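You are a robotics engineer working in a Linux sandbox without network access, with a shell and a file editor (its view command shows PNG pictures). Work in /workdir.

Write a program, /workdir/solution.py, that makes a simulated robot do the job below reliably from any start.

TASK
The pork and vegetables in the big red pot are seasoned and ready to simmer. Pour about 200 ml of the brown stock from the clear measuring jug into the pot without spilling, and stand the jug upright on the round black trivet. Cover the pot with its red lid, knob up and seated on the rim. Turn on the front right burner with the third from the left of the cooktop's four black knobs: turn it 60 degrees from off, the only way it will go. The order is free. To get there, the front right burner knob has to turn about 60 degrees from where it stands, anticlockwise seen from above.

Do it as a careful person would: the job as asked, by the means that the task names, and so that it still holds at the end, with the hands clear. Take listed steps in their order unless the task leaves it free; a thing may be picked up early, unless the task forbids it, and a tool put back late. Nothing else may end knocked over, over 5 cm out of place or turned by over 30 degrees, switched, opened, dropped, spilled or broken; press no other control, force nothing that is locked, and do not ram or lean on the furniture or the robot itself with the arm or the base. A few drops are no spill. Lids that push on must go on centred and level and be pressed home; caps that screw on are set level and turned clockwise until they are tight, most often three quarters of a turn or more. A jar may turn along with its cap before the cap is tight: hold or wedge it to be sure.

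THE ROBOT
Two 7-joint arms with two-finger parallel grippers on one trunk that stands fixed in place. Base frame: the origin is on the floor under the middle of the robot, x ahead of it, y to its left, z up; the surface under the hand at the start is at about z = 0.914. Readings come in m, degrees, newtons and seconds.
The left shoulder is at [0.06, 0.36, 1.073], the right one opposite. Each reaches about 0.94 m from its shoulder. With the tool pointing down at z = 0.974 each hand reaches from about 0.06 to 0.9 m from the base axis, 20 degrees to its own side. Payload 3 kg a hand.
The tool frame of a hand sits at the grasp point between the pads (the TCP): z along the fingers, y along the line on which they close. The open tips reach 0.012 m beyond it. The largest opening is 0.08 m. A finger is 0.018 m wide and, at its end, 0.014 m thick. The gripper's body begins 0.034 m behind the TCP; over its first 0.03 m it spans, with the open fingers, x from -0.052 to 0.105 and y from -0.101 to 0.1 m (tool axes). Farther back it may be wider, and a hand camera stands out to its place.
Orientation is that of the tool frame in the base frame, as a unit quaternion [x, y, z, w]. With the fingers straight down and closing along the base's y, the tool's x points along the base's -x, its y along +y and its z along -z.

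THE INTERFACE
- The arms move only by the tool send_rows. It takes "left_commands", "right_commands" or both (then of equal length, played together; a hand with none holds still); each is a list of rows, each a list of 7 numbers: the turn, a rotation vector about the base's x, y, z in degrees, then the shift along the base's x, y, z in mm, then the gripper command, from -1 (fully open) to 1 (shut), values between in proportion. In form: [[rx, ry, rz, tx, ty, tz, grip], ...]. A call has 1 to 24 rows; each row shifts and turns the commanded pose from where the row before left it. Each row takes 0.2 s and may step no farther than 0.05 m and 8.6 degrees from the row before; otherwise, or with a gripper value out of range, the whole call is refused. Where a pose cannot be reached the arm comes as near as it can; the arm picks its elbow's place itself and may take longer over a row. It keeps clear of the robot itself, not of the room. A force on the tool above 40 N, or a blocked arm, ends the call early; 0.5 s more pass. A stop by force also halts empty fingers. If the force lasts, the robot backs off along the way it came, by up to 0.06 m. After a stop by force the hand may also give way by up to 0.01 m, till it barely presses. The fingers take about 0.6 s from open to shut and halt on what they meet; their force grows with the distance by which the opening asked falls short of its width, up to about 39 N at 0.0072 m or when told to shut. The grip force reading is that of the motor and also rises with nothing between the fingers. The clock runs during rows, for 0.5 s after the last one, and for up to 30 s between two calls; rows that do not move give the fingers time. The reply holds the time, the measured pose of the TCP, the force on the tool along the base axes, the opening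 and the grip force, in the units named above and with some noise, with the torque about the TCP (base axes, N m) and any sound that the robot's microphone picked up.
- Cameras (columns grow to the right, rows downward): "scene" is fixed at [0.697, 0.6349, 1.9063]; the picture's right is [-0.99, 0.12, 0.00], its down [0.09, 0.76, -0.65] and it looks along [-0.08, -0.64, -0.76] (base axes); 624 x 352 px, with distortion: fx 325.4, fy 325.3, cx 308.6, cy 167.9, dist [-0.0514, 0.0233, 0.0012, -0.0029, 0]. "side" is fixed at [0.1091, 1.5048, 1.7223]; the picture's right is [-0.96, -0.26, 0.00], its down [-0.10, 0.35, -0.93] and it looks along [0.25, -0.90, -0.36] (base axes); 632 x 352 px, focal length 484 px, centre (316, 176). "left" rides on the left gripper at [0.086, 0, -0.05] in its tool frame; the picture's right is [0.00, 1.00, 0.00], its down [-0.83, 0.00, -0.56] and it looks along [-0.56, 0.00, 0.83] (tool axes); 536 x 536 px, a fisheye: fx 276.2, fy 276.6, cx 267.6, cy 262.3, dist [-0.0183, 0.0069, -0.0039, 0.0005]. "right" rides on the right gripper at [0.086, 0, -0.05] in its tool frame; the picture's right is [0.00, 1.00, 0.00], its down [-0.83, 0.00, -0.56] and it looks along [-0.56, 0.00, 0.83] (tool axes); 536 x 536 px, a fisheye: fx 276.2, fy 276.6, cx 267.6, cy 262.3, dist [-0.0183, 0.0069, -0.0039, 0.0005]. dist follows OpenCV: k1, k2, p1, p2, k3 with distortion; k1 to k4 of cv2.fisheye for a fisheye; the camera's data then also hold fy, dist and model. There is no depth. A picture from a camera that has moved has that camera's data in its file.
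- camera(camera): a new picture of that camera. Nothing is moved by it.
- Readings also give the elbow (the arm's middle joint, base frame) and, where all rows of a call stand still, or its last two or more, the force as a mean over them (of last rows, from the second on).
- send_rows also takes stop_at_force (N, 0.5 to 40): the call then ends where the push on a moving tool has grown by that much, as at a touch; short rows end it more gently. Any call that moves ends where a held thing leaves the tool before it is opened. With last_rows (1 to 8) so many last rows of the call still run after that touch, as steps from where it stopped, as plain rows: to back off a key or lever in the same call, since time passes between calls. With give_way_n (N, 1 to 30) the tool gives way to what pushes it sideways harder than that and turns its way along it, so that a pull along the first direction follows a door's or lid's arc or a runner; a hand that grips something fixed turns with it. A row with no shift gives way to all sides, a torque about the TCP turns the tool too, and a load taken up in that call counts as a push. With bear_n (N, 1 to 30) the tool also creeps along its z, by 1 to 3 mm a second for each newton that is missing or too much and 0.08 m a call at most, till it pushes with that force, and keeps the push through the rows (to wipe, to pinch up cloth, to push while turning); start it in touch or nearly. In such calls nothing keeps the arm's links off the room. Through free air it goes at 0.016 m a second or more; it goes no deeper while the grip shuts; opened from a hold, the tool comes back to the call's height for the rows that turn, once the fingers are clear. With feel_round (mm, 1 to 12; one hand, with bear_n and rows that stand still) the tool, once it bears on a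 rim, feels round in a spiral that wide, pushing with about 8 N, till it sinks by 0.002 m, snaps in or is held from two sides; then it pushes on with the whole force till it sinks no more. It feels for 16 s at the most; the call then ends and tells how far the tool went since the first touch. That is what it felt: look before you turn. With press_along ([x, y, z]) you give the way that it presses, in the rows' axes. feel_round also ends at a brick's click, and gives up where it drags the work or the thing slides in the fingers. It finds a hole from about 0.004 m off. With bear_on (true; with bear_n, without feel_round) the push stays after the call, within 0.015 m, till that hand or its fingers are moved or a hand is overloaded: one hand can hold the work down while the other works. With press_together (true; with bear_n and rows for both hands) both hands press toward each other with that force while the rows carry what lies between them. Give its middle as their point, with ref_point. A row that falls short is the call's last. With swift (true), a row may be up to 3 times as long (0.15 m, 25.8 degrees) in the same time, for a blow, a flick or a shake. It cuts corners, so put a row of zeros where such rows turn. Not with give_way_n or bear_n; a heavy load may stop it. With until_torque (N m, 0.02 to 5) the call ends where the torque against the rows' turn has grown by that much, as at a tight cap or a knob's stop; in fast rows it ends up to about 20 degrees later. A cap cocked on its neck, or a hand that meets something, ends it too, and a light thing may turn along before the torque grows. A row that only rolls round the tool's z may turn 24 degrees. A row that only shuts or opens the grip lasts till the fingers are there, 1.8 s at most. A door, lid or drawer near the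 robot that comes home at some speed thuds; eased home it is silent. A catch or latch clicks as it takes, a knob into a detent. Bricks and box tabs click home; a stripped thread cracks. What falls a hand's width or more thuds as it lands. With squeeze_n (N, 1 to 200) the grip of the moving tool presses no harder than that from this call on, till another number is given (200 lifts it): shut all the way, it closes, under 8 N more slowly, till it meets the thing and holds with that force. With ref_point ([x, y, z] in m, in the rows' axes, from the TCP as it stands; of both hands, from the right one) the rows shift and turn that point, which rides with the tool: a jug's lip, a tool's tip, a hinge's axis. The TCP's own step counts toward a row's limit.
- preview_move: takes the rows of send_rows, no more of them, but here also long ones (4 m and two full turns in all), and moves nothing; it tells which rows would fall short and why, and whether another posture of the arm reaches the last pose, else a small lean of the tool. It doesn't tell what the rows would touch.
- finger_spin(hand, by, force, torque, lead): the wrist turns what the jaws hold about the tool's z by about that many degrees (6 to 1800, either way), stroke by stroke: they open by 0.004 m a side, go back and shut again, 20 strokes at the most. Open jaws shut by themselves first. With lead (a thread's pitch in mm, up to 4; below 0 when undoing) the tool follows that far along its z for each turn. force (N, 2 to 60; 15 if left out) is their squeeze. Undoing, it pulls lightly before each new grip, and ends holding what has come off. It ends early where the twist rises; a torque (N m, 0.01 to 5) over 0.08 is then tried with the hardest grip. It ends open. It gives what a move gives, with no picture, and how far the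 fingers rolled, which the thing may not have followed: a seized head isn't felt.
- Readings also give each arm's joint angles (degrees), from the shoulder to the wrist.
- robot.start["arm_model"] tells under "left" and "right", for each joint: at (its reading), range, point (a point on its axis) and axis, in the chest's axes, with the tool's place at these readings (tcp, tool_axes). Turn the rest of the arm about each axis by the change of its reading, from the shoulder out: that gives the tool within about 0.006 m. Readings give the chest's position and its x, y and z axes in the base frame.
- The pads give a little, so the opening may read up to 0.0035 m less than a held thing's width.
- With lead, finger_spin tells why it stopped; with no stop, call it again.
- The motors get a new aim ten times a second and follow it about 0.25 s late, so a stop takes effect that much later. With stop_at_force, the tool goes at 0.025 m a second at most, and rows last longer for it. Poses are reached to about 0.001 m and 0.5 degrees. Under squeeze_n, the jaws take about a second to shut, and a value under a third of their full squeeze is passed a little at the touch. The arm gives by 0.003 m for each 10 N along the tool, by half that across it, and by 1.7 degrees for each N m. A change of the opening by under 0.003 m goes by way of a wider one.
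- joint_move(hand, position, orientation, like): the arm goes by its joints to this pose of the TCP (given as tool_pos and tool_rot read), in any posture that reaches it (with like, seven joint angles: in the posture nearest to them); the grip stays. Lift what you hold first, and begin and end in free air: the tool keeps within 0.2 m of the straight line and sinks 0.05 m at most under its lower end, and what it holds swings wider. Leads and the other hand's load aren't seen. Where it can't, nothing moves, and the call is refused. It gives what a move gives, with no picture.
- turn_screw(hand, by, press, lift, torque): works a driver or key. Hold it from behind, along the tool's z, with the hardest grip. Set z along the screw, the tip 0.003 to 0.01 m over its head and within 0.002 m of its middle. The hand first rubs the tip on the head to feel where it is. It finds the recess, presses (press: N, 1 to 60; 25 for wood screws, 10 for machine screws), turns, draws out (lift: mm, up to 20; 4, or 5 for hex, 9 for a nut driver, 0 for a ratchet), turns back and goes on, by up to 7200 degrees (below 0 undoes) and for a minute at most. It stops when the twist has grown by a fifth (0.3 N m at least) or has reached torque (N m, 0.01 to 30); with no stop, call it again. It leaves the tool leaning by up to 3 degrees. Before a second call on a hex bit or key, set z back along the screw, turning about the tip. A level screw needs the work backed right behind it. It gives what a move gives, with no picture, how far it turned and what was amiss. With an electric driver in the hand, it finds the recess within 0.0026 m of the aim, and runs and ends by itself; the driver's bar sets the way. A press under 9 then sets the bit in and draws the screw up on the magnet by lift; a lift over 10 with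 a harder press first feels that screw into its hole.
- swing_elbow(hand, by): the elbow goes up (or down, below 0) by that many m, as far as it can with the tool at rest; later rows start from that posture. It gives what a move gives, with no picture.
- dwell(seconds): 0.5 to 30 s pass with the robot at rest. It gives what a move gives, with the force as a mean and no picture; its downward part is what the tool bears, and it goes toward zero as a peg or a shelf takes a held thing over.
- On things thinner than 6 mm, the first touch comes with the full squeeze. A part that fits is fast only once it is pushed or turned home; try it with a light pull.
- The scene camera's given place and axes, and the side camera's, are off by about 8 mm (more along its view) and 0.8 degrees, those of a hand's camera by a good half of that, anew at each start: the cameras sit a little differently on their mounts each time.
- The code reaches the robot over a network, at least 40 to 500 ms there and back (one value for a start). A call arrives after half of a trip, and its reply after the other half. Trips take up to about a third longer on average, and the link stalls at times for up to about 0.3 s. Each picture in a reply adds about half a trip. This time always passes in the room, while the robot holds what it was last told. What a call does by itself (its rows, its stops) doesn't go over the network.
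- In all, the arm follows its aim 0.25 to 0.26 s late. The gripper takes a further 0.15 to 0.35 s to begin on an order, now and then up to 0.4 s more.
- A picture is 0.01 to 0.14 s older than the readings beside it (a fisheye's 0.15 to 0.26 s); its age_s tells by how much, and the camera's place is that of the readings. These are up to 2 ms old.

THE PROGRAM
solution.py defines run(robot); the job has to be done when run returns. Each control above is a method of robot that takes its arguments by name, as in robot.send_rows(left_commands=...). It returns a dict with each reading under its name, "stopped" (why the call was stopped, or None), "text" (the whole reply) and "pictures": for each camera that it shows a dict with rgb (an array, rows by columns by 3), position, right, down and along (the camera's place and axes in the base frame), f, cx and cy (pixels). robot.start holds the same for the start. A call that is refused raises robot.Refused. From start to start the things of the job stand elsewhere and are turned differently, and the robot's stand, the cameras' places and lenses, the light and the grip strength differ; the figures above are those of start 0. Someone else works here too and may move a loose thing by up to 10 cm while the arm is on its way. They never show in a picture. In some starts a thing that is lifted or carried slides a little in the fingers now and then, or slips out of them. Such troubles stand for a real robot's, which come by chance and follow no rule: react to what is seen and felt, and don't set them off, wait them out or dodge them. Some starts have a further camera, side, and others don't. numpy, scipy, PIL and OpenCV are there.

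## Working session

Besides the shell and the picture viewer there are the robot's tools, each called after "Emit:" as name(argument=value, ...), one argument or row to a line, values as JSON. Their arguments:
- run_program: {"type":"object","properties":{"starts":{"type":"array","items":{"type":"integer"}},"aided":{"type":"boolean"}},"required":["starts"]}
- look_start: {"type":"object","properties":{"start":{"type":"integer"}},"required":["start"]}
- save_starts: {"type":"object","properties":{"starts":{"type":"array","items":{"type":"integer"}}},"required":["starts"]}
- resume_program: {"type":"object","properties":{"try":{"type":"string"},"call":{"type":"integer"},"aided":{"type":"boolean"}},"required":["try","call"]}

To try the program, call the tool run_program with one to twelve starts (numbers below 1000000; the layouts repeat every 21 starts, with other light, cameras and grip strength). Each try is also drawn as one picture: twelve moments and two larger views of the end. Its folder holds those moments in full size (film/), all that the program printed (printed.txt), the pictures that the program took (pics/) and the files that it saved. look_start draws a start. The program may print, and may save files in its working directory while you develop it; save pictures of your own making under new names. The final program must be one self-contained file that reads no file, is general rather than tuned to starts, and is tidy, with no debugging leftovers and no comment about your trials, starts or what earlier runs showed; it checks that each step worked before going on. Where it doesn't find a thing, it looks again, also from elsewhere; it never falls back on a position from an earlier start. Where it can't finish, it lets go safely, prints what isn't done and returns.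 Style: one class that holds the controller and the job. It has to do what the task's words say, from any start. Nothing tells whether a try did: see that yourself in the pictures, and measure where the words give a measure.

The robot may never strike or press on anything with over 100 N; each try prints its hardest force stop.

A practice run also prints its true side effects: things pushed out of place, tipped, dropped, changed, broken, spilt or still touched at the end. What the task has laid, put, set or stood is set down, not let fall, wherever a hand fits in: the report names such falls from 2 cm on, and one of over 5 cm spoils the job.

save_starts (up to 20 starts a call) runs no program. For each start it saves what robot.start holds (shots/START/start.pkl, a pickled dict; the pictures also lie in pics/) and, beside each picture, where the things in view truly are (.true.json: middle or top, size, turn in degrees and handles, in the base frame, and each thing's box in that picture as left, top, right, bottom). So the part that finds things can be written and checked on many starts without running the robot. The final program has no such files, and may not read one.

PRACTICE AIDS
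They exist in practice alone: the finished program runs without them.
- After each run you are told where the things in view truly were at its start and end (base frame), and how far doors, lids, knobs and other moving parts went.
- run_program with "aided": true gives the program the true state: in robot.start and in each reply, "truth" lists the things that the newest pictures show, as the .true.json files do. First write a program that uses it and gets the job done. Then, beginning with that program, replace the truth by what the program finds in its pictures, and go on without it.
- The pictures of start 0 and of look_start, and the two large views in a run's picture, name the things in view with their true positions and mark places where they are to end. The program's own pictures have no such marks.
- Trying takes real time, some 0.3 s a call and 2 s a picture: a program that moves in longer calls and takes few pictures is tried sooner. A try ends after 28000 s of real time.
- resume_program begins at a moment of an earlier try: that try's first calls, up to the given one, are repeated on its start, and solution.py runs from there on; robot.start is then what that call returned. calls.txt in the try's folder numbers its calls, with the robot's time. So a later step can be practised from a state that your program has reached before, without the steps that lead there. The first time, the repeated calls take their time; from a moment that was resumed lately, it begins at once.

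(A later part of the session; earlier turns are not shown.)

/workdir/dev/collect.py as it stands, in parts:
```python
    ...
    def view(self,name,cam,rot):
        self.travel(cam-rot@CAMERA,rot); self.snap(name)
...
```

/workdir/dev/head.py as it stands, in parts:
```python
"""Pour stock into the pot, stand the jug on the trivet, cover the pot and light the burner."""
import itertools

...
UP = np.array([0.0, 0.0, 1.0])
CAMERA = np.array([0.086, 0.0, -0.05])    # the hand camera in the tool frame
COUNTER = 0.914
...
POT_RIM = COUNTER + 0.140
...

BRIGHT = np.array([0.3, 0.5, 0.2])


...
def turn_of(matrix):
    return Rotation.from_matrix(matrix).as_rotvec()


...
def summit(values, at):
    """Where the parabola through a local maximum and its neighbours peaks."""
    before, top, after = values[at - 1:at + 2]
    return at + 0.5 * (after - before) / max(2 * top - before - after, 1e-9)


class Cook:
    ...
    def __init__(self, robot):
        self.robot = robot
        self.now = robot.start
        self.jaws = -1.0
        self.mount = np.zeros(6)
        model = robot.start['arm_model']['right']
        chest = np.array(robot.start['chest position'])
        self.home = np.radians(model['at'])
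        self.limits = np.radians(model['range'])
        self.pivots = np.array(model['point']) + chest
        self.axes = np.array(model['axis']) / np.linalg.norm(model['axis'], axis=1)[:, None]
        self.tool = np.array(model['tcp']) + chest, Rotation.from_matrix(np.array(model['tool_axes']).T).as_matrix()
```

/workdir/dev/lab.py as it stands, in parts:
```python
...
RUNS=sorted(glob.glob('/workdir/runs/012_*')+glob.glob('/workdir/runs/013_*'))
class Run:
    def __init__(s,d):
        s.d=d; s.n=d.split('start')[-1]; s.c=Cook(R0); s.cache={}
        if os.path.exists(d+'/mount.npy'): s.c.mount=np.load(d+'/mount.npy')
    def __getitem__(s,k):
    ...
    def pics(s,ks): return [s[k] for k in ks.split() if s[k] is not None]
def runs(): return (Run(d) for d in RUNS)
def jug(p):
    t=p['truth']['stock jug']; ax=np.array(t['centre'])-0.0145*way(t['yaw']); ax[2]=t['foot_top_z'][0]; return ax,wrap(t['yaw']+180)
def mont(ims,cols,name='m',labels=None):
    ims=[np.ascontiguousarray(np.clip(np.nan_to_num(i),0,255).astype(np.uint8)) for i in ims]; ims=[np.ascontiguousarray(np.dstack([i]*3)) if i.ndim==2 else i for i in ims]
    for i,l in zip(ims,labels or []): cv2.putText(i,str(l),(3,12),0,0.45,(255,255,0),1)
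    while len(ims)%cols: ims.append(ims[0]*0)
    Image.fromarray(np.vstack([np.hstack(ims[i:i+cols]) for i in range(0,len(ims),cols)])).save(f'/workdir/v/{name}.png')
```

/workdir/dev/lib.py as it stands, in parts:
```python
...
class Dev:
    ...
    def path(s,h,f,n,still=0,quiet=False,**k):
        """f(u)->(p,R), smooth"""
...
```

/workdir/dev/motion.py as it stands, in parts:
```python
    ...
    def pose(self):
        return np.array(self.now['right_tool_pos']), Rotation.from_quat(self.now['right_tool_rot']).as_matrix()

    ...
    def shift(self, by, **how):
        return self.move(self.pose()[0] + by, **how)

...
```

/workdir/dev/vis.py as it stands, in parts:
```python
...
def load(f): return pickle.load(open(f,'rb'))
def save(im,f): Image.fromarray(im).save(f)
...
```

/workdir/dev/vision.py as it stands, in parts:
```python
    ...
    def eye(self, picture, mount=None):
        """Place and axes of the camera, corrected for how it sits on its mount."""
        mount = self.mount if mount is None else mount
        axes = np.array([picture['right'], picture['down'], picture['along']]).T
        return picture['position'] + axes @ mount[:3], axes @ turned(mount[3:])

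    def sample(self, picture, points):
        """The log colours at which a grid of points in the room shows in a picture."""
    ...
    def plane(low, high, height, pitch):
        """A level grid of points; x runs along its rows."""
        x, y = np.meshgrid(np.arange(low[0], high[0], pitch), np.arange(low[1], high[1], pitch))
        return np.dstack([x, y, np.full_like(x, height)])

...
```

View /workdir/v/m.png

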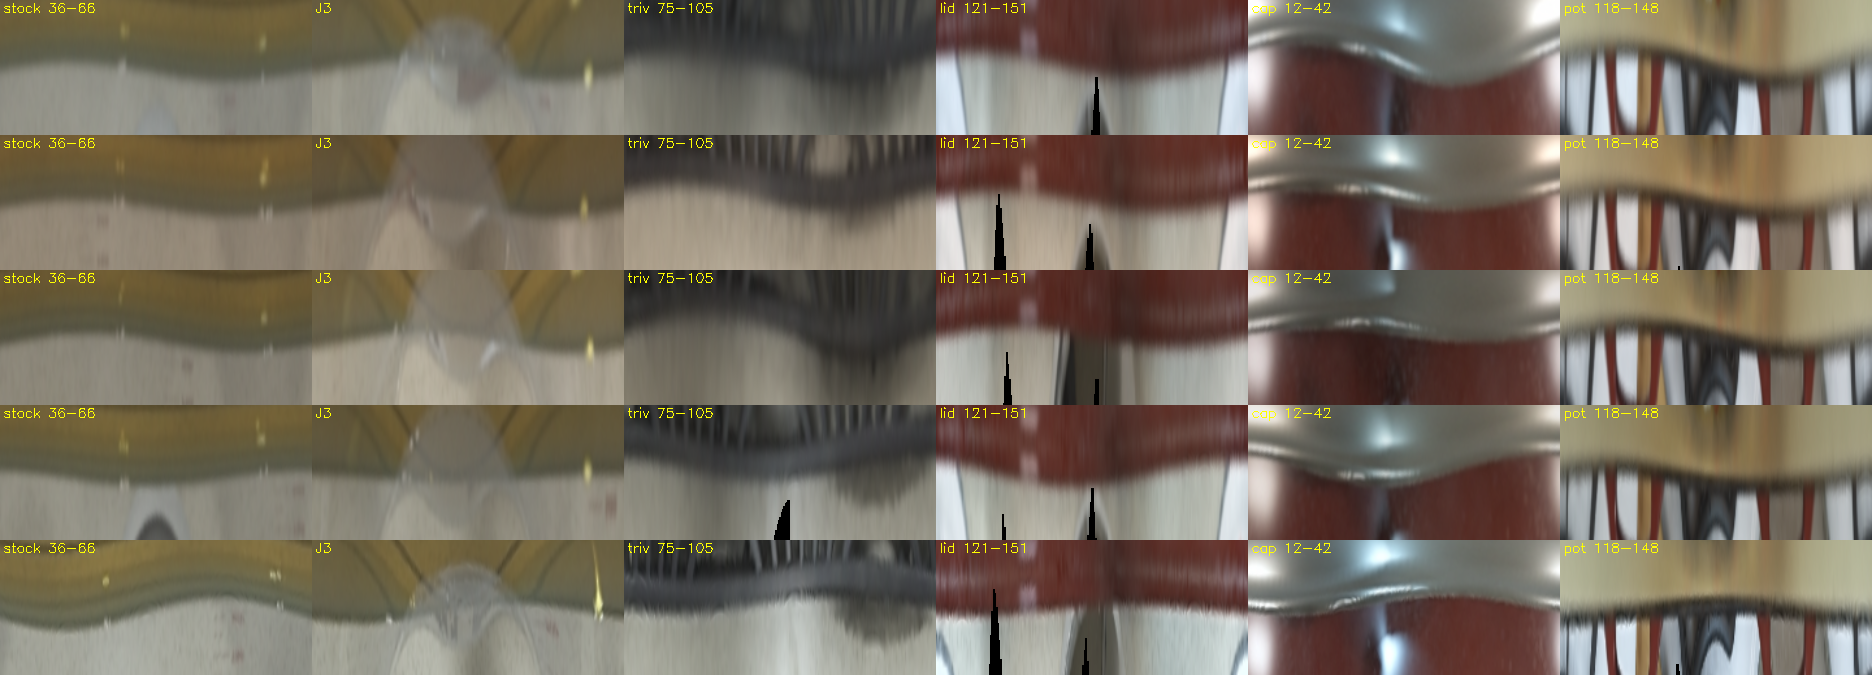

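```bash
cd /workdir; python - <<'E'
s=open('/workdir/dev/head.py').read()
s=s.replace("BRIGHT = np.array([0.3, 0.5, 0.2])\n",'''# Weights on the logarithms of red, green and blue.
BRIGHT = np.array([0.3, 0.5, 0.2])
RED = np.array([1.0, -0.7, -0.3])
YELLOW = np.array([0.4, 0.6, -1.0])

# A round edge: its radius and height, and the colour weights by which its inside outdoes its outside.
Ring = collections.namedtuple('Ring', 'radius height colour')
STOCK = Ring(0.051, COUNTER + 0.060, YELLOW - 0.5 * BRIGHT)
TRIVET = Ring(0.090, COUNTER + 0.014, -0.7 * BRIGHT)
LID = Ring(0.136, COUNTER + 0.007, RED - 0.3 * BRIGHT)
CAP = Ring(0.027, COUNTER + 0.066, -RED)
POT = Ring(0.131, POT_RIM, 0.5 * YELLOW + 0.7 * BRIGHT)
KNOB = Ring(0.019, COUNTER + 0.012, -0.5 * BRIGHT)
''').replace("import itertools","import collections\nimport itertools")
open('/workdir/dev/head.py','w').write(s)
E
cat > dev/find.py <<'E'

    # ------------------------------------------------------------------ finding things

    def votes(self, pictures, ring, low, high):
        """A grid of places, and for each the share of the ring's edge that shows around it."""
        pitch = min(0.003, ring.radius / 10)
        size = int(ring.radius / pitch) + 3
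        grid = self.plane(np.subtract(low, size * pitch), np.add(high, size * pitch), ring.height, pitch)
        x, y = np.meshgrid(*[np.arange(-size, size + 1.0)] * 2)
        far = np.maximum(np.hypot(x, y), 1)
        band = np.exp(-0.5 * (far - ring.radius / pitch) ** 2)
        band /= band.sum()
        fall, seen = np.zeros((2, *grid.shape[:2])), np.zeros(grid.shape[:2])
        for picture in pictures:
            shade = cv2.GaussianBlur(self.sample(picture, grid) @ ring.colour, (7, 7), 1.0)
            slope = np.array(np.gradient(shade)[::-1])
            steep = np.hypot(*slope)
            fall -= np.nan_to_num(slope / np.hypot(steep, 0.03))
            seen += np.isfinite(steep)
        agree = cv2.filter2D(fall[0], -1, band * x / far) + cv2.filter2D(fall[1], -1, band * y / far)
        share = agree / np.maximum(cv2.filter2D(seen, -1, band), 0.6 * len(pictures))
        return grid[size:-size, size:-size], share[size:-size, size:-size]

    def edge(self, picture, ring, centre, reach, axes=np.eye(3)):
        """Points of a ring's edge within reach of where it is thought to be, and the share of it in view."""
        angles = np.linspace(0, 2 * np.pi, 120, endpoint=False)
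        spokes = np.c_[np.cos(angles), np.sin(angles), 0 * angles] @ axes.T
        pitch = max(0.0002, np.linalg.norm(centre - picture['position']) / 1000)
        radii = ring.radius + pitch * np.arange(-int(reach / pitch) - 8, int(reach / pitch) + 9)
        shade = self.sample(picture, centre + radii[None, :, None] * spokes[:, None]) @ ring.colour
        fall = -np.gradient(cv2.GaussianBlur(shade, (13, 1), 2.5), axis=1)[:, 7:-7]
        whole = np.isfinite(fall).all(1)
        points = []
        for spoke, profile in zip(spokes[whole], fall[whole]):
            at = profile.argmax()
            if 0 < at < len(profile) - 1 and profile[at] > 0.008:
                points.append(centre + spoke * (radii[7] + pitch * summit(profile, at)))
        return np.reshape(points, (-1, 3)), whole.mean()

    def fit(self, pictures, ring, centre):
        """The exact middle of a level ring near a place, and the share of its visible edge that agrees."""
        centre, grown = np.array([*centre[:2], ring.height]), 0.0
        for reach in 0.008, 0.004, 0.003:
            found = [self.edge(picture, ring, centre, reach) for picture in pictures]
            points, visible = np.vstack([part[0] for part in found]), sum(part[1] for part in found)
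            if len(points) < 12:
                return centre, 0.0
            result = least_squares(lambda x: np.r_[np.linalg.norm(points[:, :2] - x[:2], axis=1) - ring.radius - x[2], x[2]],
                                   [*centre[:2], grown], loss='cauchy', f_scale=reach / 6)
            centre[:2], grown = result.x[:2], result.x[2]
        self.grown = grown
        return centre, (np.abs(result.fun[:-1]) < 0.0015).sum() / (120 * max(visible, 0.25))
E
cat > dev/t3.py <<'E'
from lab import *
T={'stock':(STOCK,lambda p:jug(p)[0],'A B J0 J1 J2 J3 T0 K0 S0 S1'),'triv':(TRIVET,lambda p:np.array(p['truth']['trivet']['centre']),'B C J0 J2 V0 W0 V1'),
'lid':(LID,lambda p:np.array(p['truth']['pot lid']['centre']),'A D J1 L0 L1 L2'),'cap':(CAP,lambda p:np.array(p['truth']['pot lid']['centre']),'A D J1 L0 L1 L2'),
'pot':(POT,lambda p:np.array(p['truth']['red pot rim']['top']),'D P0 P1 Q0 M0 M1'),'knob':(KNOB,lambda p:np.array(p['truth']['front right burner knob']['centre']),'A D N0 N1 N2 N4')}
if __name__=='__main__':
  for k in sys.argv[1:]:
    ring,tr,views=T[k]; print(k,' '.join('%-17s'%v for v in views.split()))
    for r in runs():
        o=[]
        for v in views.split():
            p=r[v]
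            if p is None: o.append(' '*17); continue
            t=tr(p); c,q=r.c.fit([p],ring,t); e=(c-t)*1000; o.append('%4.1f %4.1f %4.1f %2d'%(e[0],e[1],1000*getattr(r.c,'grown',0),min(99,100*q)))
        print('%3s'%r.n,'|'.join(o))
E
cd dev; python t3.py stock lid pot
```

```text
stock A                 B                 J0                J1                J2                J3                T0                K0                S0                S1               
 27 -0.4  0.6  0.2 76|-1.3 -1.0  0.1 77|-0.3 -2.0  0.7 99|-0.5 -1.1  0.6 73| 0.3 -1.5  0.3 64| 0.6 -2.1  0.5 68|-1.4  1.5  0.7 99|-1.4 -2.7  0.5 98| 0.1 -2.9  0.7 79| 0.3 -4.0  1.4 56
 40  0.7 -0.8  0.7 75| 0.7 -1.4  0.5 98|-0.0 -1.8  1.0 99|-0.0 -1.2  1.0 83|-0.8 -2.6  1.0 84| 0.5 -2.2  0.8 84| 1.8 -0.4  1.3 69|-0.1 -2.4  1.0 96| 1.0 -3.6  0.7 81| 0.6 -3.1  1.0 45
 43  0.4 -0.5  0.7 81|-0.1 -1.4  0.6 80| 0.5 -2.1  1.0 99| 0.3 -1.4  0.9 89|-0.4 -3.0  1.2 88| 1.3 -1.9  1.0 84|-0.7 -0.6  1.2 57| 0.1 -2.2  1.0 99| 1.1 -2.5  1.0 85| 1.5 -2.8  1.5 61
  7 -1.8  1.7  0.6 80|-1.6  0.7  0.8 60|-1.6  0.3  1.2 99|-1.7  1.0  0.9 86|-2.0 -0.4  1.0 82|-0.9  0.3  1.2 85|-1.3  1.0  1.8 98|-1.0  0.7  1.3 99|-2.1  0.4  1.0 80|-1.9  0.8  1.3 55
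102 -1.2  0.3  1.1 83|-1.4 -0.2  0.9 95|-1.5 -1.0  1.2 99|-1.4 -0.2  1.1 85|-2.1 -2.1  1.2 86|-0.8 -1.1  1.2 80| 1.1  0.3  1.8 75|-1.3 -1.7  1.2 99|-1.2 -2.2  1.0 83|-0.6 -2.2  1.4 60
104 -0.5  4.0  1.0 79| 0.0  1.6  0.5 89|-0.3  2.4  1.0 99|-0.3  2.4  0.9 87|-0.3  2.4  0.7 81| 1.2  1.3  1.1 90| 0.4  0.6  0.6 52| 0.4  1.9  1.0 99| 1.1  0.9  1.0 85| 1.7  0.3  1.4 60
107  1.7  1.4  1.1 85| 1.5  0.4  1.1 95| 1.8 -0.1  1.3 99| 1.6  1.2  1.3 88| 2.1 -1.4  1.2 83| 2.8 -0.2  1.4 90| 1.1 -0.5  1.7 99| 2.1  0.2  1.3 99| 2.7 -0.4  1.3 82| 2.6 -1.0  1.6 56
110  0.9  0.6  1.1 82| 0.8 -0.1  0.6 83| 0.7 -0.5  1.0 99|-0.0 -0.6  0.9 89| 0.4 -1.2  0.9 81| 1.5 -1.3  1.0 86| 1.2  0.6  1.3 78|-0.3 -1.1  1.0 99| 0.7 -2.0  1.0 89| 1.6 -3.2  1.4 73
113 -2.1  1.1  1.2 80|-2.4  0.5  1.2 87|-2.0 -0.4  1.4 99|-1.9  0.6  1.2 90|-2.2 -1.4  1.3 86|-1.5 -0.7  1.4 85|-2.0  0.8  1.9 99|-1.2 -0.1  1.4 99|-0.8 -0.7  1.4 89|-0.1 -1.0  1.7 71
114  0.3 -0.0  0.8 87| 0.1 -0.4  0.7 99| 0.0 -1.0  0.9 99|-0.4 -1.4  0.8 90| 0.3 -1.5  0.8 90| 0.9 -0.6  0.9 80| 1.0 -1.4  1.2 73| 0.5 -1.4  0.8 99| 1.7 -3.0  0.8 84| 1.8 -2.8  1.3 67
115 -1.2  3.6  1.3 71|-0.8  1.4  1.0 80|-1.9  0.6  1.1 99|-1.4  0.2  1.0 85|-2.2  0.4  1.2 75|-1.2  0.7  1.0 92| 0.3  0.6  1.5 74|-1.6  0.9  1.1 99|-1.2  0.5  1.0 85|-0.4  0.4  1.2 63
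116  2.3  1.9  1.1 70| 1.9  1.5  1.1 79| 1.3  0.5  1.2 99| 1.3  2.7  1.3 80| 1.1  0.3  1.1 86| 2.2  0.3  1.3 85| 0.8  3.1  1.4 55| 1.3 -0.1  1.3 99| 2.6 -1.4  1.4 82| 2.3 -0.9  1.6 62
117  1.2  2.9  0.4 85| 0.1  1.7  0.3 94| 1.1  0.1  0.9 98| 1.4  0.9  0.9 77| 0.8 -0.4  0.9 85| 1.9  0.3  0.9 78| 0.0  0.6  1.4 99| 1.3 -0.0  0.9 99| 1.5 -0.5  0.8 75| 1.6 -0.5  1.3 49
118  0.8  3.7  1.3 77| 1.2  2.2  1.1 85| 1.2  3.4  1.4 99| 1.1  1.9  1.1 87| 0.2  1.3  1.3 88| 1.4  1.7  1.2 70| 0.1  1.2  1.7 99| 2.5  1.8  1.3 99| 3.1  1.0  1.2 84| 3.5  0.9  1.6 79
119 -1.8  3.1  1.2 83|-1.9  2.3  0.9 75|-2.7  1.4  1.2 99|-2.3  2.1  1.1 91|-2.6  0.8  1.1 90|-1.6  1.2  1.2 88| 1.2  1.7  1.6 63|-1.4  1.1  1.2 99|-1.1  0.5  1.0 85|-0.6  0.9  1.2 70
120  3.3  1.5  0.9 74| 3.2  0.9  1.0 90| 2.6  0.2  1.3 99| 2.5  1.5  1.2 86| 2.2 -0.4  1.4 90| 2.5 -0.2  1.2 84|                 |                 | 2.9  0.0  1.1 81| 3.7 -0.5  1.6 74
lid A                 D                 J1                L0                L1                L2               
 27 -0.0  0.2 -1.7 97|-0.6 -2.0 -1.6 93|-1.4 -0.2 -2.2 85|-2.0 -2.0 -1.3 99|-2.3 -3.6 -0.5 99|-2.7 -3.4  0.7 99
 40 -0.7 -3.1 -1.1 94|-1.6 -2.3 -0.7 77|-0.5 -4.1 -0.1 91|-0.7 -2.3 -0.9 99|-1.0 -2.5 -0.0 99|-1.1 -2.0  0.8 99
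 43  0.4 -2.2 -0.9 99|-0.3 -3.0 -0.1 92| 0.6 -3.1 -0.1 91|-0.3 -2.1 -0.6 99| 0.1 -2.1  0.1 99|-0.0 -2.0  0.7 99
  7 -1.6  0.3 -0.9 99|-2.5 -0.7  0.1 90|-1.2 -1.6  0.5 92|-2.9  1.1 -0.4 99|-3.0  0.3  0.2 99|-3.1  1.4  0.7 99
102 -1.2 -2.2 -0.6 98|-2.3 -2.4  0.2 93|-1.2 -3.3  0.3 92|                 |                 |                 
104  0.9  2.0 -0.8 96| 0.2  1.8 -0.4 93| 0.1  0.8 -0.2 93|                 |                 |                 
107  1.3 -0.3 -0.1 95| 0.5 -2.1  1.5 83| 1.8 -1.2  1.1 99|                 |                 |                 
110  0.4 -0.3 -1.0 98| 0.4 -1.7  0.1 93| 0.2 -1.8 -0.2 97|                 |                 |                 
113 -1.8 -1.8  0.2 95|-2.0 -2.1  1.1 95|-1.4 -2.1  1.2 99|                 |                 |                 
114  1.5 -0.7 -1.0 96| 0.1 -1.2  0.6 95| 0.1 -2.5 -0.2 94|                 |                 |                 
115 -2.9  1.8 -1.1 95|-3.8  0.2  1.0 93|-2.8 -1.0  0.5 84|                 |                 |                 
116  1.3 -1.8  0.1 93| 1.4 -1.9  0.4 92| 1.6 -0.0  0.1 90|                 |                 |                 
117  0.9  1.1 -1.6 95| 0.6 -1.3 -1.0 94| 0.5 -1.3 -0.7 99|                 |                 |                 
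118  0.7  1.0 -0.3 94|-1.8 -0.6  1.9 79| 1.1 -1.1  1.3 87| 0.8  1.0  0.2 99| 1.5  1.5  1.3 99| 1.4  2.0  1.7 99
119 -1.4  0.7 -0.7 95|-2.2  0.6 -0.2 94|-1.1 -1.2  0.9 92|                 |                 |                 
120  1.6 -0.1 -0.6 99| 1.7 -1.1  0.4 93| 1.6 -1.3  0.7 94|                 |                 |                 
pot D                 P0                P1                Q0                M0                M1               
 27 -3.9  1.7 -0.8 70|-3.0 -0.8 -0.4 70|-2.6 -1.5 -0.2 85|-1.8 -3.4 -0.2 96|-3.9 -1.5 -0.3 55|-2.1 -2.1  0.9 68
 40 -3.5  0.5  0.3 70|-2.2 -2.0  0.1 75|-1.7 -1.9  0.3 86|-1.4 -2.4  0.7 96|-3.0 -1.9  0.3 55|-1.3 -2.3  0.8 69
 43 -1.1 -0.4  0.4 81|-1.2 -1.9  0.2 81|-0.6 -2.1  0.5 89|-0.2 -2.8  0.6 96|-1.9 -2.1  0.4 60|-0.4 -2.0  1.2 69
  7 -2.1  1.3  1.5 80|-0.7 -0.2  1.6 83|-3.1  1.6  0.8 87|-1.5 -1.7  1.6 97|-3.6  0.5  0.9 58|-2.7  0.7  1.4 70
102 -3.6  0.5  0.3 89|-3.4  0.9  0.0 84|-2.2 -0.9  0.9 88|                 |                 |                 
104 -3.0  5.2 -0.5 84|-1.2  2.3  0.1 85|-0.9  2.2  0.5 89|                 |                 |                 
107  1.8  0.0  1.3 87| 1.9  1.1  1.0 88| 1.3  0.5  1.0 87|                 |                 |                 
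110 -2.4  1.7 -0.3 88|-1.0  0.1  0.1 88|-0.2 -0.8  0.3 92|                 |                 |                 
113 -1.6 -0.9  1.1 91|-0.9 -0.9  1.2 93|-1.2 -0.0  1.3 92|                 |                 |                 
114 -1.0  2.0  0.3 95|-0.5 -1.0  0.2 85|-0.4 -1.6  0.1 90|                 |                 |                 
115 -5.5  2.9 -0.2 87|-4.2  0.4  0.1 89|-3.5  0.2  0.2 88|                 |                 |                 
116  1.5 -0.9  1.3 87| 0.7 -0.1  0.9 88| 1.8 -0.2  1.5 87|                 |                 |                 
117 -1.4  2.4 -0.1 71|-1.6  1.1 -0.1 70|-0.3  0.2  0.5 86|                 |                 |                 
118  0.3  0.1  1.2 91| 0.1  1.8  0.6 94| 1.4  1.4  1.1 90| 1.8  0.0  1.6 99| 0.7  1.7  0.9 65| 0.4  1.6  1.7 73
119 -3.8  2.4  0.4 89|-2.8  0.6  0.6 85|-2.4  1.3  0.9 85|                 |                 |                 
120  1.8 -0.1  1.1 86| 1.6  0.1  1.0 86| 1.7 -0.1  0.9 88|                 |                 |                 
```

```bash
cd /workdir; for d in runs/012_*; do echo $d; grep "lid in hand" $d/printed.txt | head -4 | cut -c1-90; done; cd dev; cat > t4.py <<'E'
from lab import *
for d in RUNS[:4]+RUNS[13:14]:
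    r=Run(d)
    for v in 'A J0 L1 L2 M0 M2 N2'.split():
        p=r[v]; t,R=p['tool']; C=np.array([p['right'],p['down'],p['along']]).T
        s='%s %s cam in tool %s %s'%(r.n,v,(1000*R.T@(p['position']-t)).round(1),(R.T@C[:,2]).round(4))
        if v[0] in 'LM':
            c=np.array(p['truth']['pot lid']['handles'][0]); ring=CAP._replace(height=c[2]+0.003); f,q=r.c.fit([p],ring,c)
            s+=' cap truth in tool %s vision %s %.2f'%((1000*R.T@(c-t)).round(1),(1000*R.T@(f-0.003*UP-t)).round(1),q)
        print(s)
E
python t4.py
```

```text
runs/012_start27
      lid in hand [ 0.2  0.8 -0.6] [  0.2   0.8 -29.6] 0 [0.932, 1.002] w 0.0538
      lid in hand [ 0.   0.7 -0.5] [  0.    0.7 -29.5] 1 [1.101, 1.172] w 0.0538
      lid in hand [-0.1  0.3 -6.1] [ -0.1   0.3 -35.1] 0 [1.104, 1.173] w 0.0537
      lid in hand [-0.9  0.2 -6.1] [ -0.9   0.2 -35.1] 0 [1.072, 1.142] w 0.0537
runs/012_start40
      lid in hand [ 0.5 -0.9  1.3] [  0.5  -0.9 -27.7] 0 [0.934, 1.002] w 0.0535
      lid in hand [ 1.2 -1.4  0.8] [  1.2  -1.4 -28.2] 0 [1.104, 1.173] w 0.0535
      lid in hand [ 1.9 -0.9  0.2] [  1.9  -0.9 -28.8] 0 [1.111, 1.18] w 0.0535
      lid in hand [ 1.5 -0.9  1. ] [  1.5  -0.9 -28. ] 0 [1.078, 1.148] w 0.0533
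runs/012_start43
      lid in hand [-0.6 -0.2 -0.4] [  0.4  -0.2 -29.4] 1 [0.933, 1.004] w 0.0538
      lid in hand [-0.2  0.1 -0.2] [ -0.2   0.1 -29.2] 1 [1.102, 1.174] w 0.0538
      lid in hand [ 0.   0.4 -0.3] [  0.    0.4 -29.3] 1 [1.108, 1.18] w 0.0538
      lid in hand [0.  0.5 0.3] [  0.    0.5 -28.7] 1 [1.077, 1.15] w 0.0538
runs/012_start7
      lid in hand [-0.2  0.5  0.3] [ -0.2  -0.5 -28.7] 0 [0.934, 1.003] w 0.0538
      lid in hand [ 0.2 -0.1  0.4] [  0.2  -0.1 -28.6] 0 [1.103, 1.173] w 0.0538
      lid in hand [-0.4 -0.3  0.7] [  0.6  -0.3 -28.3] 1 [1.11, 1.181] w 0.0538
      lid in hand [-0.4  0.4  0.3] [  0.6   0.4 -28.7] 1 [1.077, 1.149] w 0.0538
27 A cam in tool [ 86.9  -0.9 -50.1] [-0.5613  0.0021  0.8276]
27 J0 cam in tool [ 85.2   1.  -50.9] [-5.625e-01 -5.000e-04  8.268e-01]
27 L1 cam in tool [ 86.    1.6 -50.3] [-0.5622  0.001   0.827 ] cap truth in tool [-16.9   0.5  61.5] vision [-16.1   5.1  62.7] 0.86
27 L2 cam in tool [ 86.    1.6 -50.7] [-5.630e-01  4.000e-04  8.265e-01] cap truth in tool [-0.8 -0.  -0.2] vision [0.1 5.  1. ] 0.83
27 M0 cam in tool [ 85.4   1.  -50.7] [-0.5639  0.0012  0.8258] cap truth in tool [-5.1 -0.3  3.4] vision [-4.8  3.5  3.8] 0.88
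27 M2 cam in tool [ 85.    1.5 -51.5] [-0.5617 -0.0011  0.8273] cap truth in tool [-5.7  0.2  3.5] vision [-5.5  4.2  3.8] 0.91
27 N2 cam in tool [ 86.8  -1.6 -50.4] [-5.621e-01  8.000e-04  8.271e-01]
40 A cam in tool [ 85.4  -3.3 -50.1] [-5.622e-01 -5.000e-04  8.271e-01]
40 J0 cam in tool [ 87.2   1.6 -50.3] [-5.619e-01 -2.000e-04  8.271e-01]
40 L1 cam in tool [ 87.1   1.1 -48.9] [-0.564   0.0014  0.8258] cap truth in tool [-16.7  -0.1  61.4] vision [-16.    1.9  62.3] 0.82
40 L2 cam in tool [ 87.2   0.6 -48.8] [-0.5626  0.0012  0.8268] cap truth in tool [ 1.8 -0.1  0.2] vision [3.1 1.5 1.9] 1.00
40 M0 cam in tool [ 86.4   2.  -49.7] [-0.5635  0.0011  0.8261] cap truth in tool [1.4 0.3 1.6] vision [0.8 2.4 0.8] 0.87
40 M2 cam in tool [ 86.2   1.8 -49.5] [-5.616e-01  4.000e-04  8.274e-01] cap truth in tool [1.5 0.3 0.6] vision [ 1.1 -0.5 -0.1] 0.80
40 N2 cam in tool [ 84.9  -1.  -50.1] [-5.600e-01  7.000e-04  8.285e-01]
43 A cam in tool [ 85.5  -1.8 -50.8] [-5.640e-01  2.000e-04  8.257e-01]
43 J0 cam in tool [ 87.9   1.8 -49.7] [-5.635e-01  2.000e-04  8.261e-01]
43 L1 cam in tool [ 87.3   0.2 -48.9] [-0.5624  0.0021  0.8268] cap truth in tool [-16.3  -0.   61.4] vision [-15.7   1.1  62.4] 0.90
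43 L2 cam in tool [ 87.1   0.1 -48.8] [-5.629e-01  6.000e-04  8.265e-01] cap truth in tool [-0.3  0.7 -0.6] vision [0.6 1.8 0.7] 0.88
43 M0 cam in tool [ 86.7   1.7 -49.1] [-0.5633  0.0016  0.8263] cap truth in tool [-0.3 -0.4  0.1] vision [-2.2  1.7 -2.6] 0.90
43 M2 cam in tool [ 86.6   1.5 -49.3] [-5.622e-01  6.000e-04  8.270e-01] cap truth in tool [-0.8  0.5 -0.2] vision [-0.1  2.2  0.7] 0.77
43 N2 cam in tool [ 84.4  -0.7 -49.9] [-0.561   0.0009  0.8278]
7 A cam in tool [ 88.    0.9 -49.7] [-0.5632 -0.0009  0.8263]
7 J0 cam in tool [ 84.2  -0.5 -51.3] [-5.613e-01  1.000e-04  8.276e-01]
7 L1 cam in tool [ 85.3   1.4 -51.9] [-5.622e-01  1.000e-04  8.269e-01] cap truth in tool [-16.1   0.8  61.6] vision [-17.7   2.7  59.3] 0.89
7 L2 cam in tool [ 85.    0.6 -52. ] [-5.616e-01  1.000e-04  8.274e-01] cap truth in tool [ 0.4 -1.5 -0.7] vision [-1.7  0.4 -3.6] 0.81
7 M0 cam in tool [ 84.8  -0.4 -52. ] [-5.609e-01 -2.000e-04  8.279e-01] cap truth in tool [ 0.4  0.4 -0.7] vision [-1.6 -0.2 -3.4] 0.87
7 M2 cam in tool [ 84.7  -0.5 -52. ] [-5.625e-01 -6.000e-04  8.267e-01] cap truth in tool [ 0.2 -0.2  0. ] vision [-0.9 11.9 -1.6] 0.26
7 N2 cam in tool [ 88.6  -0.7 -50.8] [-5.633e-01  4.000e-04  8.262e-01]
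118 A cam in tool [ 84.6   1.1 -50.4] [-0.561   0.0012  0.8278]
118 J0 cam in tool [ 86.6  -1.4 -50.7] [-0.5615 -0.0033  0.8275]
118 L1 cam in tool [ 86.   -1.4 -50.7] [-0.5629 -0.0014  0.8265] cap truth in tool [-16.2   0.4  61.3] vision [-16.7  -1.6  60.6] 0.93
118 L2 cam in tool [ 85.7  -1.8 -50.9] [-5.628e-01  1.000e-04  8.266e-01] cap truth in tool [-1.   0.   0.2] vision [-0.8 -2.2  0.4] 0.71
118 M0 cam in tool [ 86.5  -1.6 -49.6] [-5.621e-01  4.000e-04  8.271e-01] cap truth in tool [-1.2  0.2  0.5] vision [-0.8 -2.   1.1] 0.83
118 M2 cam in tool [ 86.5  -1.8 -49.9] [-5.646e-01  5.000e-04  8.254e-01] cap truth in tool [-1.3 -0.2  0.4] vision [-1.3 -4.7  0.4] 0.90
118 N2 cam in tool [ 86.4   1.8 -49.9] [-0.5623 -0.0011  0.8269]
```

```bash
cd /workdir/dev; cat > t4.py <<'E'
from lab import *
for r in runs():
    D=[];P=[];W=[]
    for f in sorted(glob.glob(r.d+'/snap*.pkl')):
        p=pickle.load(open(f,'rb')); t,R=p['tool']; D.append(p['position']-t-R@CAMERA); P.append(t)
        C=np.array([p['right'],p['down'],p['along']]).T; C0=np.array([[0,1,0],[-0.8268,0,-0.5625],[-0.5625,0,0.8268]]).T
        W.append(np.degrees(turn_of(C@(R@C0).T)))
    D=np.array(D)*1000; W=np.array(W); print(r.n,D.mean(0).round(1),D.std(0).round(2),W.mean(0).round(2),W.std(0).round(2), 'first',D[0].round(1))
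for n in (0,1,2,3,7,27):
    s=pickle.load(open(f'../shots/{n}/start.pkl','rb')); R=Rotation.from_quat(s['right_tool_rot']).as_matrix(); print(n,(1000*(s['pictures']['right']['position']-np.array(s['right_tool_pos'])-R@CAMERA)).round(1),s['chest position'],s['right_tool_pos'],s['pictures']['right']['position'],s['pictures']['right']['along'])
E
python t4.py
```

```text
27 [-1.4 -0.9  0.3] [0.35 0.28 0.2 ] [ 0.01  0.03 -0.03] [0.06 0.06 0.06] first [-0.9 -0.9  0.2]
40 [ 0.1 -2.   0.2] [0.33 0.34 0.25] [-0.03  0.08  0.04] [0.07 0.08 0.06] first [ 0.6 -3.3 -0. ]
43 [ 0.9 -1.7  0.2] [0.26 0.36 0.29] [-0.06  0.04  0.04] [0.06 0.09 0.08] first [ 0.6 -1.8  0.7]
7 [-2.   1.1  0.2] [0.21 0.34 0.26] [-0.01 -0.04 -0.01] [0.05 0.05 0.04] first [-2.   0.9  0.1]
102 [-1.6 -1.4  0.2] [0.28 0.22 0.14] [0.05 0.01 0.04] [0.05 0.07 0.05] first [-1.4 -1.7  0.3]
104 [0.  1.4 0.2] [0.29 0.24 0.23] [ 0.06  0.03 -0.03] [0.04 0.05 0.04] first [ 0.4  1.2 -0.1]
107 [1.4 0.6 0.2] [0.28 0.22 0.22] [-0.02 -0.    0.04] [0.05 0.07 0.06] first [1.3 0.7 0.2]
110 [ 0.  -1.4  0.3] [0.28 0.29 0.27] [ 0.08 -0.03  0.01] [0.05 0.05 0.09] first [ 0.1 -1.6 -0.1]
113 [-1.6  0.1  0.4] [0.28 0.37 0.22] [-0.   -0.08 -0.05] [0.05 0.07 0.07] first [-2.1 -0.9  0.2]
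114 [ 0.1 -1.5  0.3] [0.25 0.2  0.17] [-0.07 -0.02 -0.02] [0.05 0.03 0.05] first [-0.1 -1.4  0.5]
115 [-2.2 -0.1  0.2] [0.28 0.24 0.23] [ 0.    0.05 -0.02] [0.06 0.04 0.06] first [-2.4 -0.1  0.1]
116 [1.2 1.1 0.2] [0.22 0.27 0.15] [-0.08 -0.07 -0.04] [0.05 0.05 0.05] first [1.4 0.9 0.2]
117 [0.8 1.2 0.2] [0.23 0.3  0.2 ] [-0.05  0.05 -0.  ] [0.05 0.06 0.05] first [0.8 1.1 0.2]
118 [1.1 1.3 0.2] [0.39 0.25 0.25] [0.01 0.04 0.02] [0.07 0.07 0.08] first [1.4 1.1 0.1]
119 [-1.4  0.6  0.2] [0.4  0.37 0.24] [0.09 0.05 0.05] [0.09 0.06 0.07] first [-1.5  0.4  0.2]
120 [2.  0.5 0.2] [0.42 0.36 0.3 ] [ 0.01 -0.01 -0.01] [0.04 0.08 0.06] first [ 3.5  0.  -0.4]
0 [0.3 2.1 0. ] [-0.0002, 0.0, 1.073] [0.4957, -0.4846, 1.3105] [ 0.41   -0.4825  1.3605] [ 5.630e-01 -2.000e-04 -8.265e-01]
1 [-1.6 -1.1  0.2] [-0.0, -0.0, 1.0731] [0.3929, -0.3524, 1.285] [ 0.3053 -0.3535  1.3352] [ 5.614e-01 -2.000e-04 -8.275e-01]
2 [-2.1  0.6  0.2] [0.0001, -0.0, 1.073] [0.4101, -0.4155, 1.3274] [ 0.322  -0.4149  1.3776] [ 0.5628  0.0011 -0.8266]
3 [-2.3 -0.8  0.3] [0.0001, 0.0001, 1.0731] [0.5112, -0.4407, 1.3] [ 0.4229 -0.4415  1.3503] [ 5.617e-01  7.000e-04 -8.273e-01]
7 [-2.   1.   0.3] [-0.0001, -0.0001, 1.0731] [0.411, -0.3398, 1.3542] [ 0.323  -0.3388  1.4045] [ 5.628e-01 -3.000e-04 -8.266e-01]
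27 [-1.3 -0.9  0.3] [-0.0001, 0.0002, 1.073] [0.5085, -0.3944, 1.3705] [ 0.4212 -0.3953  1.4208] [ 5.620e-01 -6.000e-04 -8.271e-01]
```

```bash
cd /workdir/dev; python - <<'E'
s=open('head.py').read()
s=s.replace("        self.mount = np.zeros(6)\n","""        self.mount = np.zeros(6)
        pos, rot = self.pose()
        self.camera_shift = pos + rot @ CAMERA - robot.start['pictures']['right']['position']
""")
open('head.py','w').write(s)
s=open('vision.py').read()
s=s.replace("return picture['position'] + axes @ mount[:3]","return picture['position'] + self.camera_shift + axes @ mount[:3]")
open('vision.py','w').write(s)
s=open('lab.py').read()
s=s.replace("        if os.path.exists(d+'/mount.npy')","""        if not os.path.exists(d+'/shift.npy'):
            P=[pickle.load(open(f,'rb')) for f in glob.glob(d+'/snap*.pkl')]; np.save(d+'/shift.npy',np.median([p['tool'][0]+p['tool'][1]@CAMERA-p['position'] for p in P],0))
        s.c.camera_shift=np.load(d+'/shift.npy')
        if os.path.exists(d+'/mount.npy')""")
open('lab.py','w').write(s)
E
cat > t5.py <<'E'
from lab import *
# look at the fingers, rectified on the plane x=0.009 of the tool
ims=[];lab=[]
for d in RUNS[:8]:
    r=Run(d); acc=[]
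    y,z=np.meshgrid(np.arange(-0.075,0.0751,0.0004),np.arange(0.025,-0.03,-0.0004)); P=np.dstack([0*y+0.009,y,z])
    for p in r.pics('A B C D J0 J1 J2 J3'):
        q=dict(p,log=np.log(p['rgb'].astype(np.float32)+10)); t,R=p['tool']; acc.append(r.c.sample(q,P@R.T+t))
    acc=np.array(acc); im=np.exp(acc.mean(0))-10; im[int(0.013/0.0004),::4]=255; im[::4,len(y[0])//2]=255;  im[::4,len(y[0])//2-100]=255; im[::4,len(y[0])//2+100]=255
    ims.append(cv2.resize(im,None,fx=2,fy=2)); lab.append(r.n)
mont(ims,2,labels=lab)
E
python t5.py
```

```text
(no output)
```

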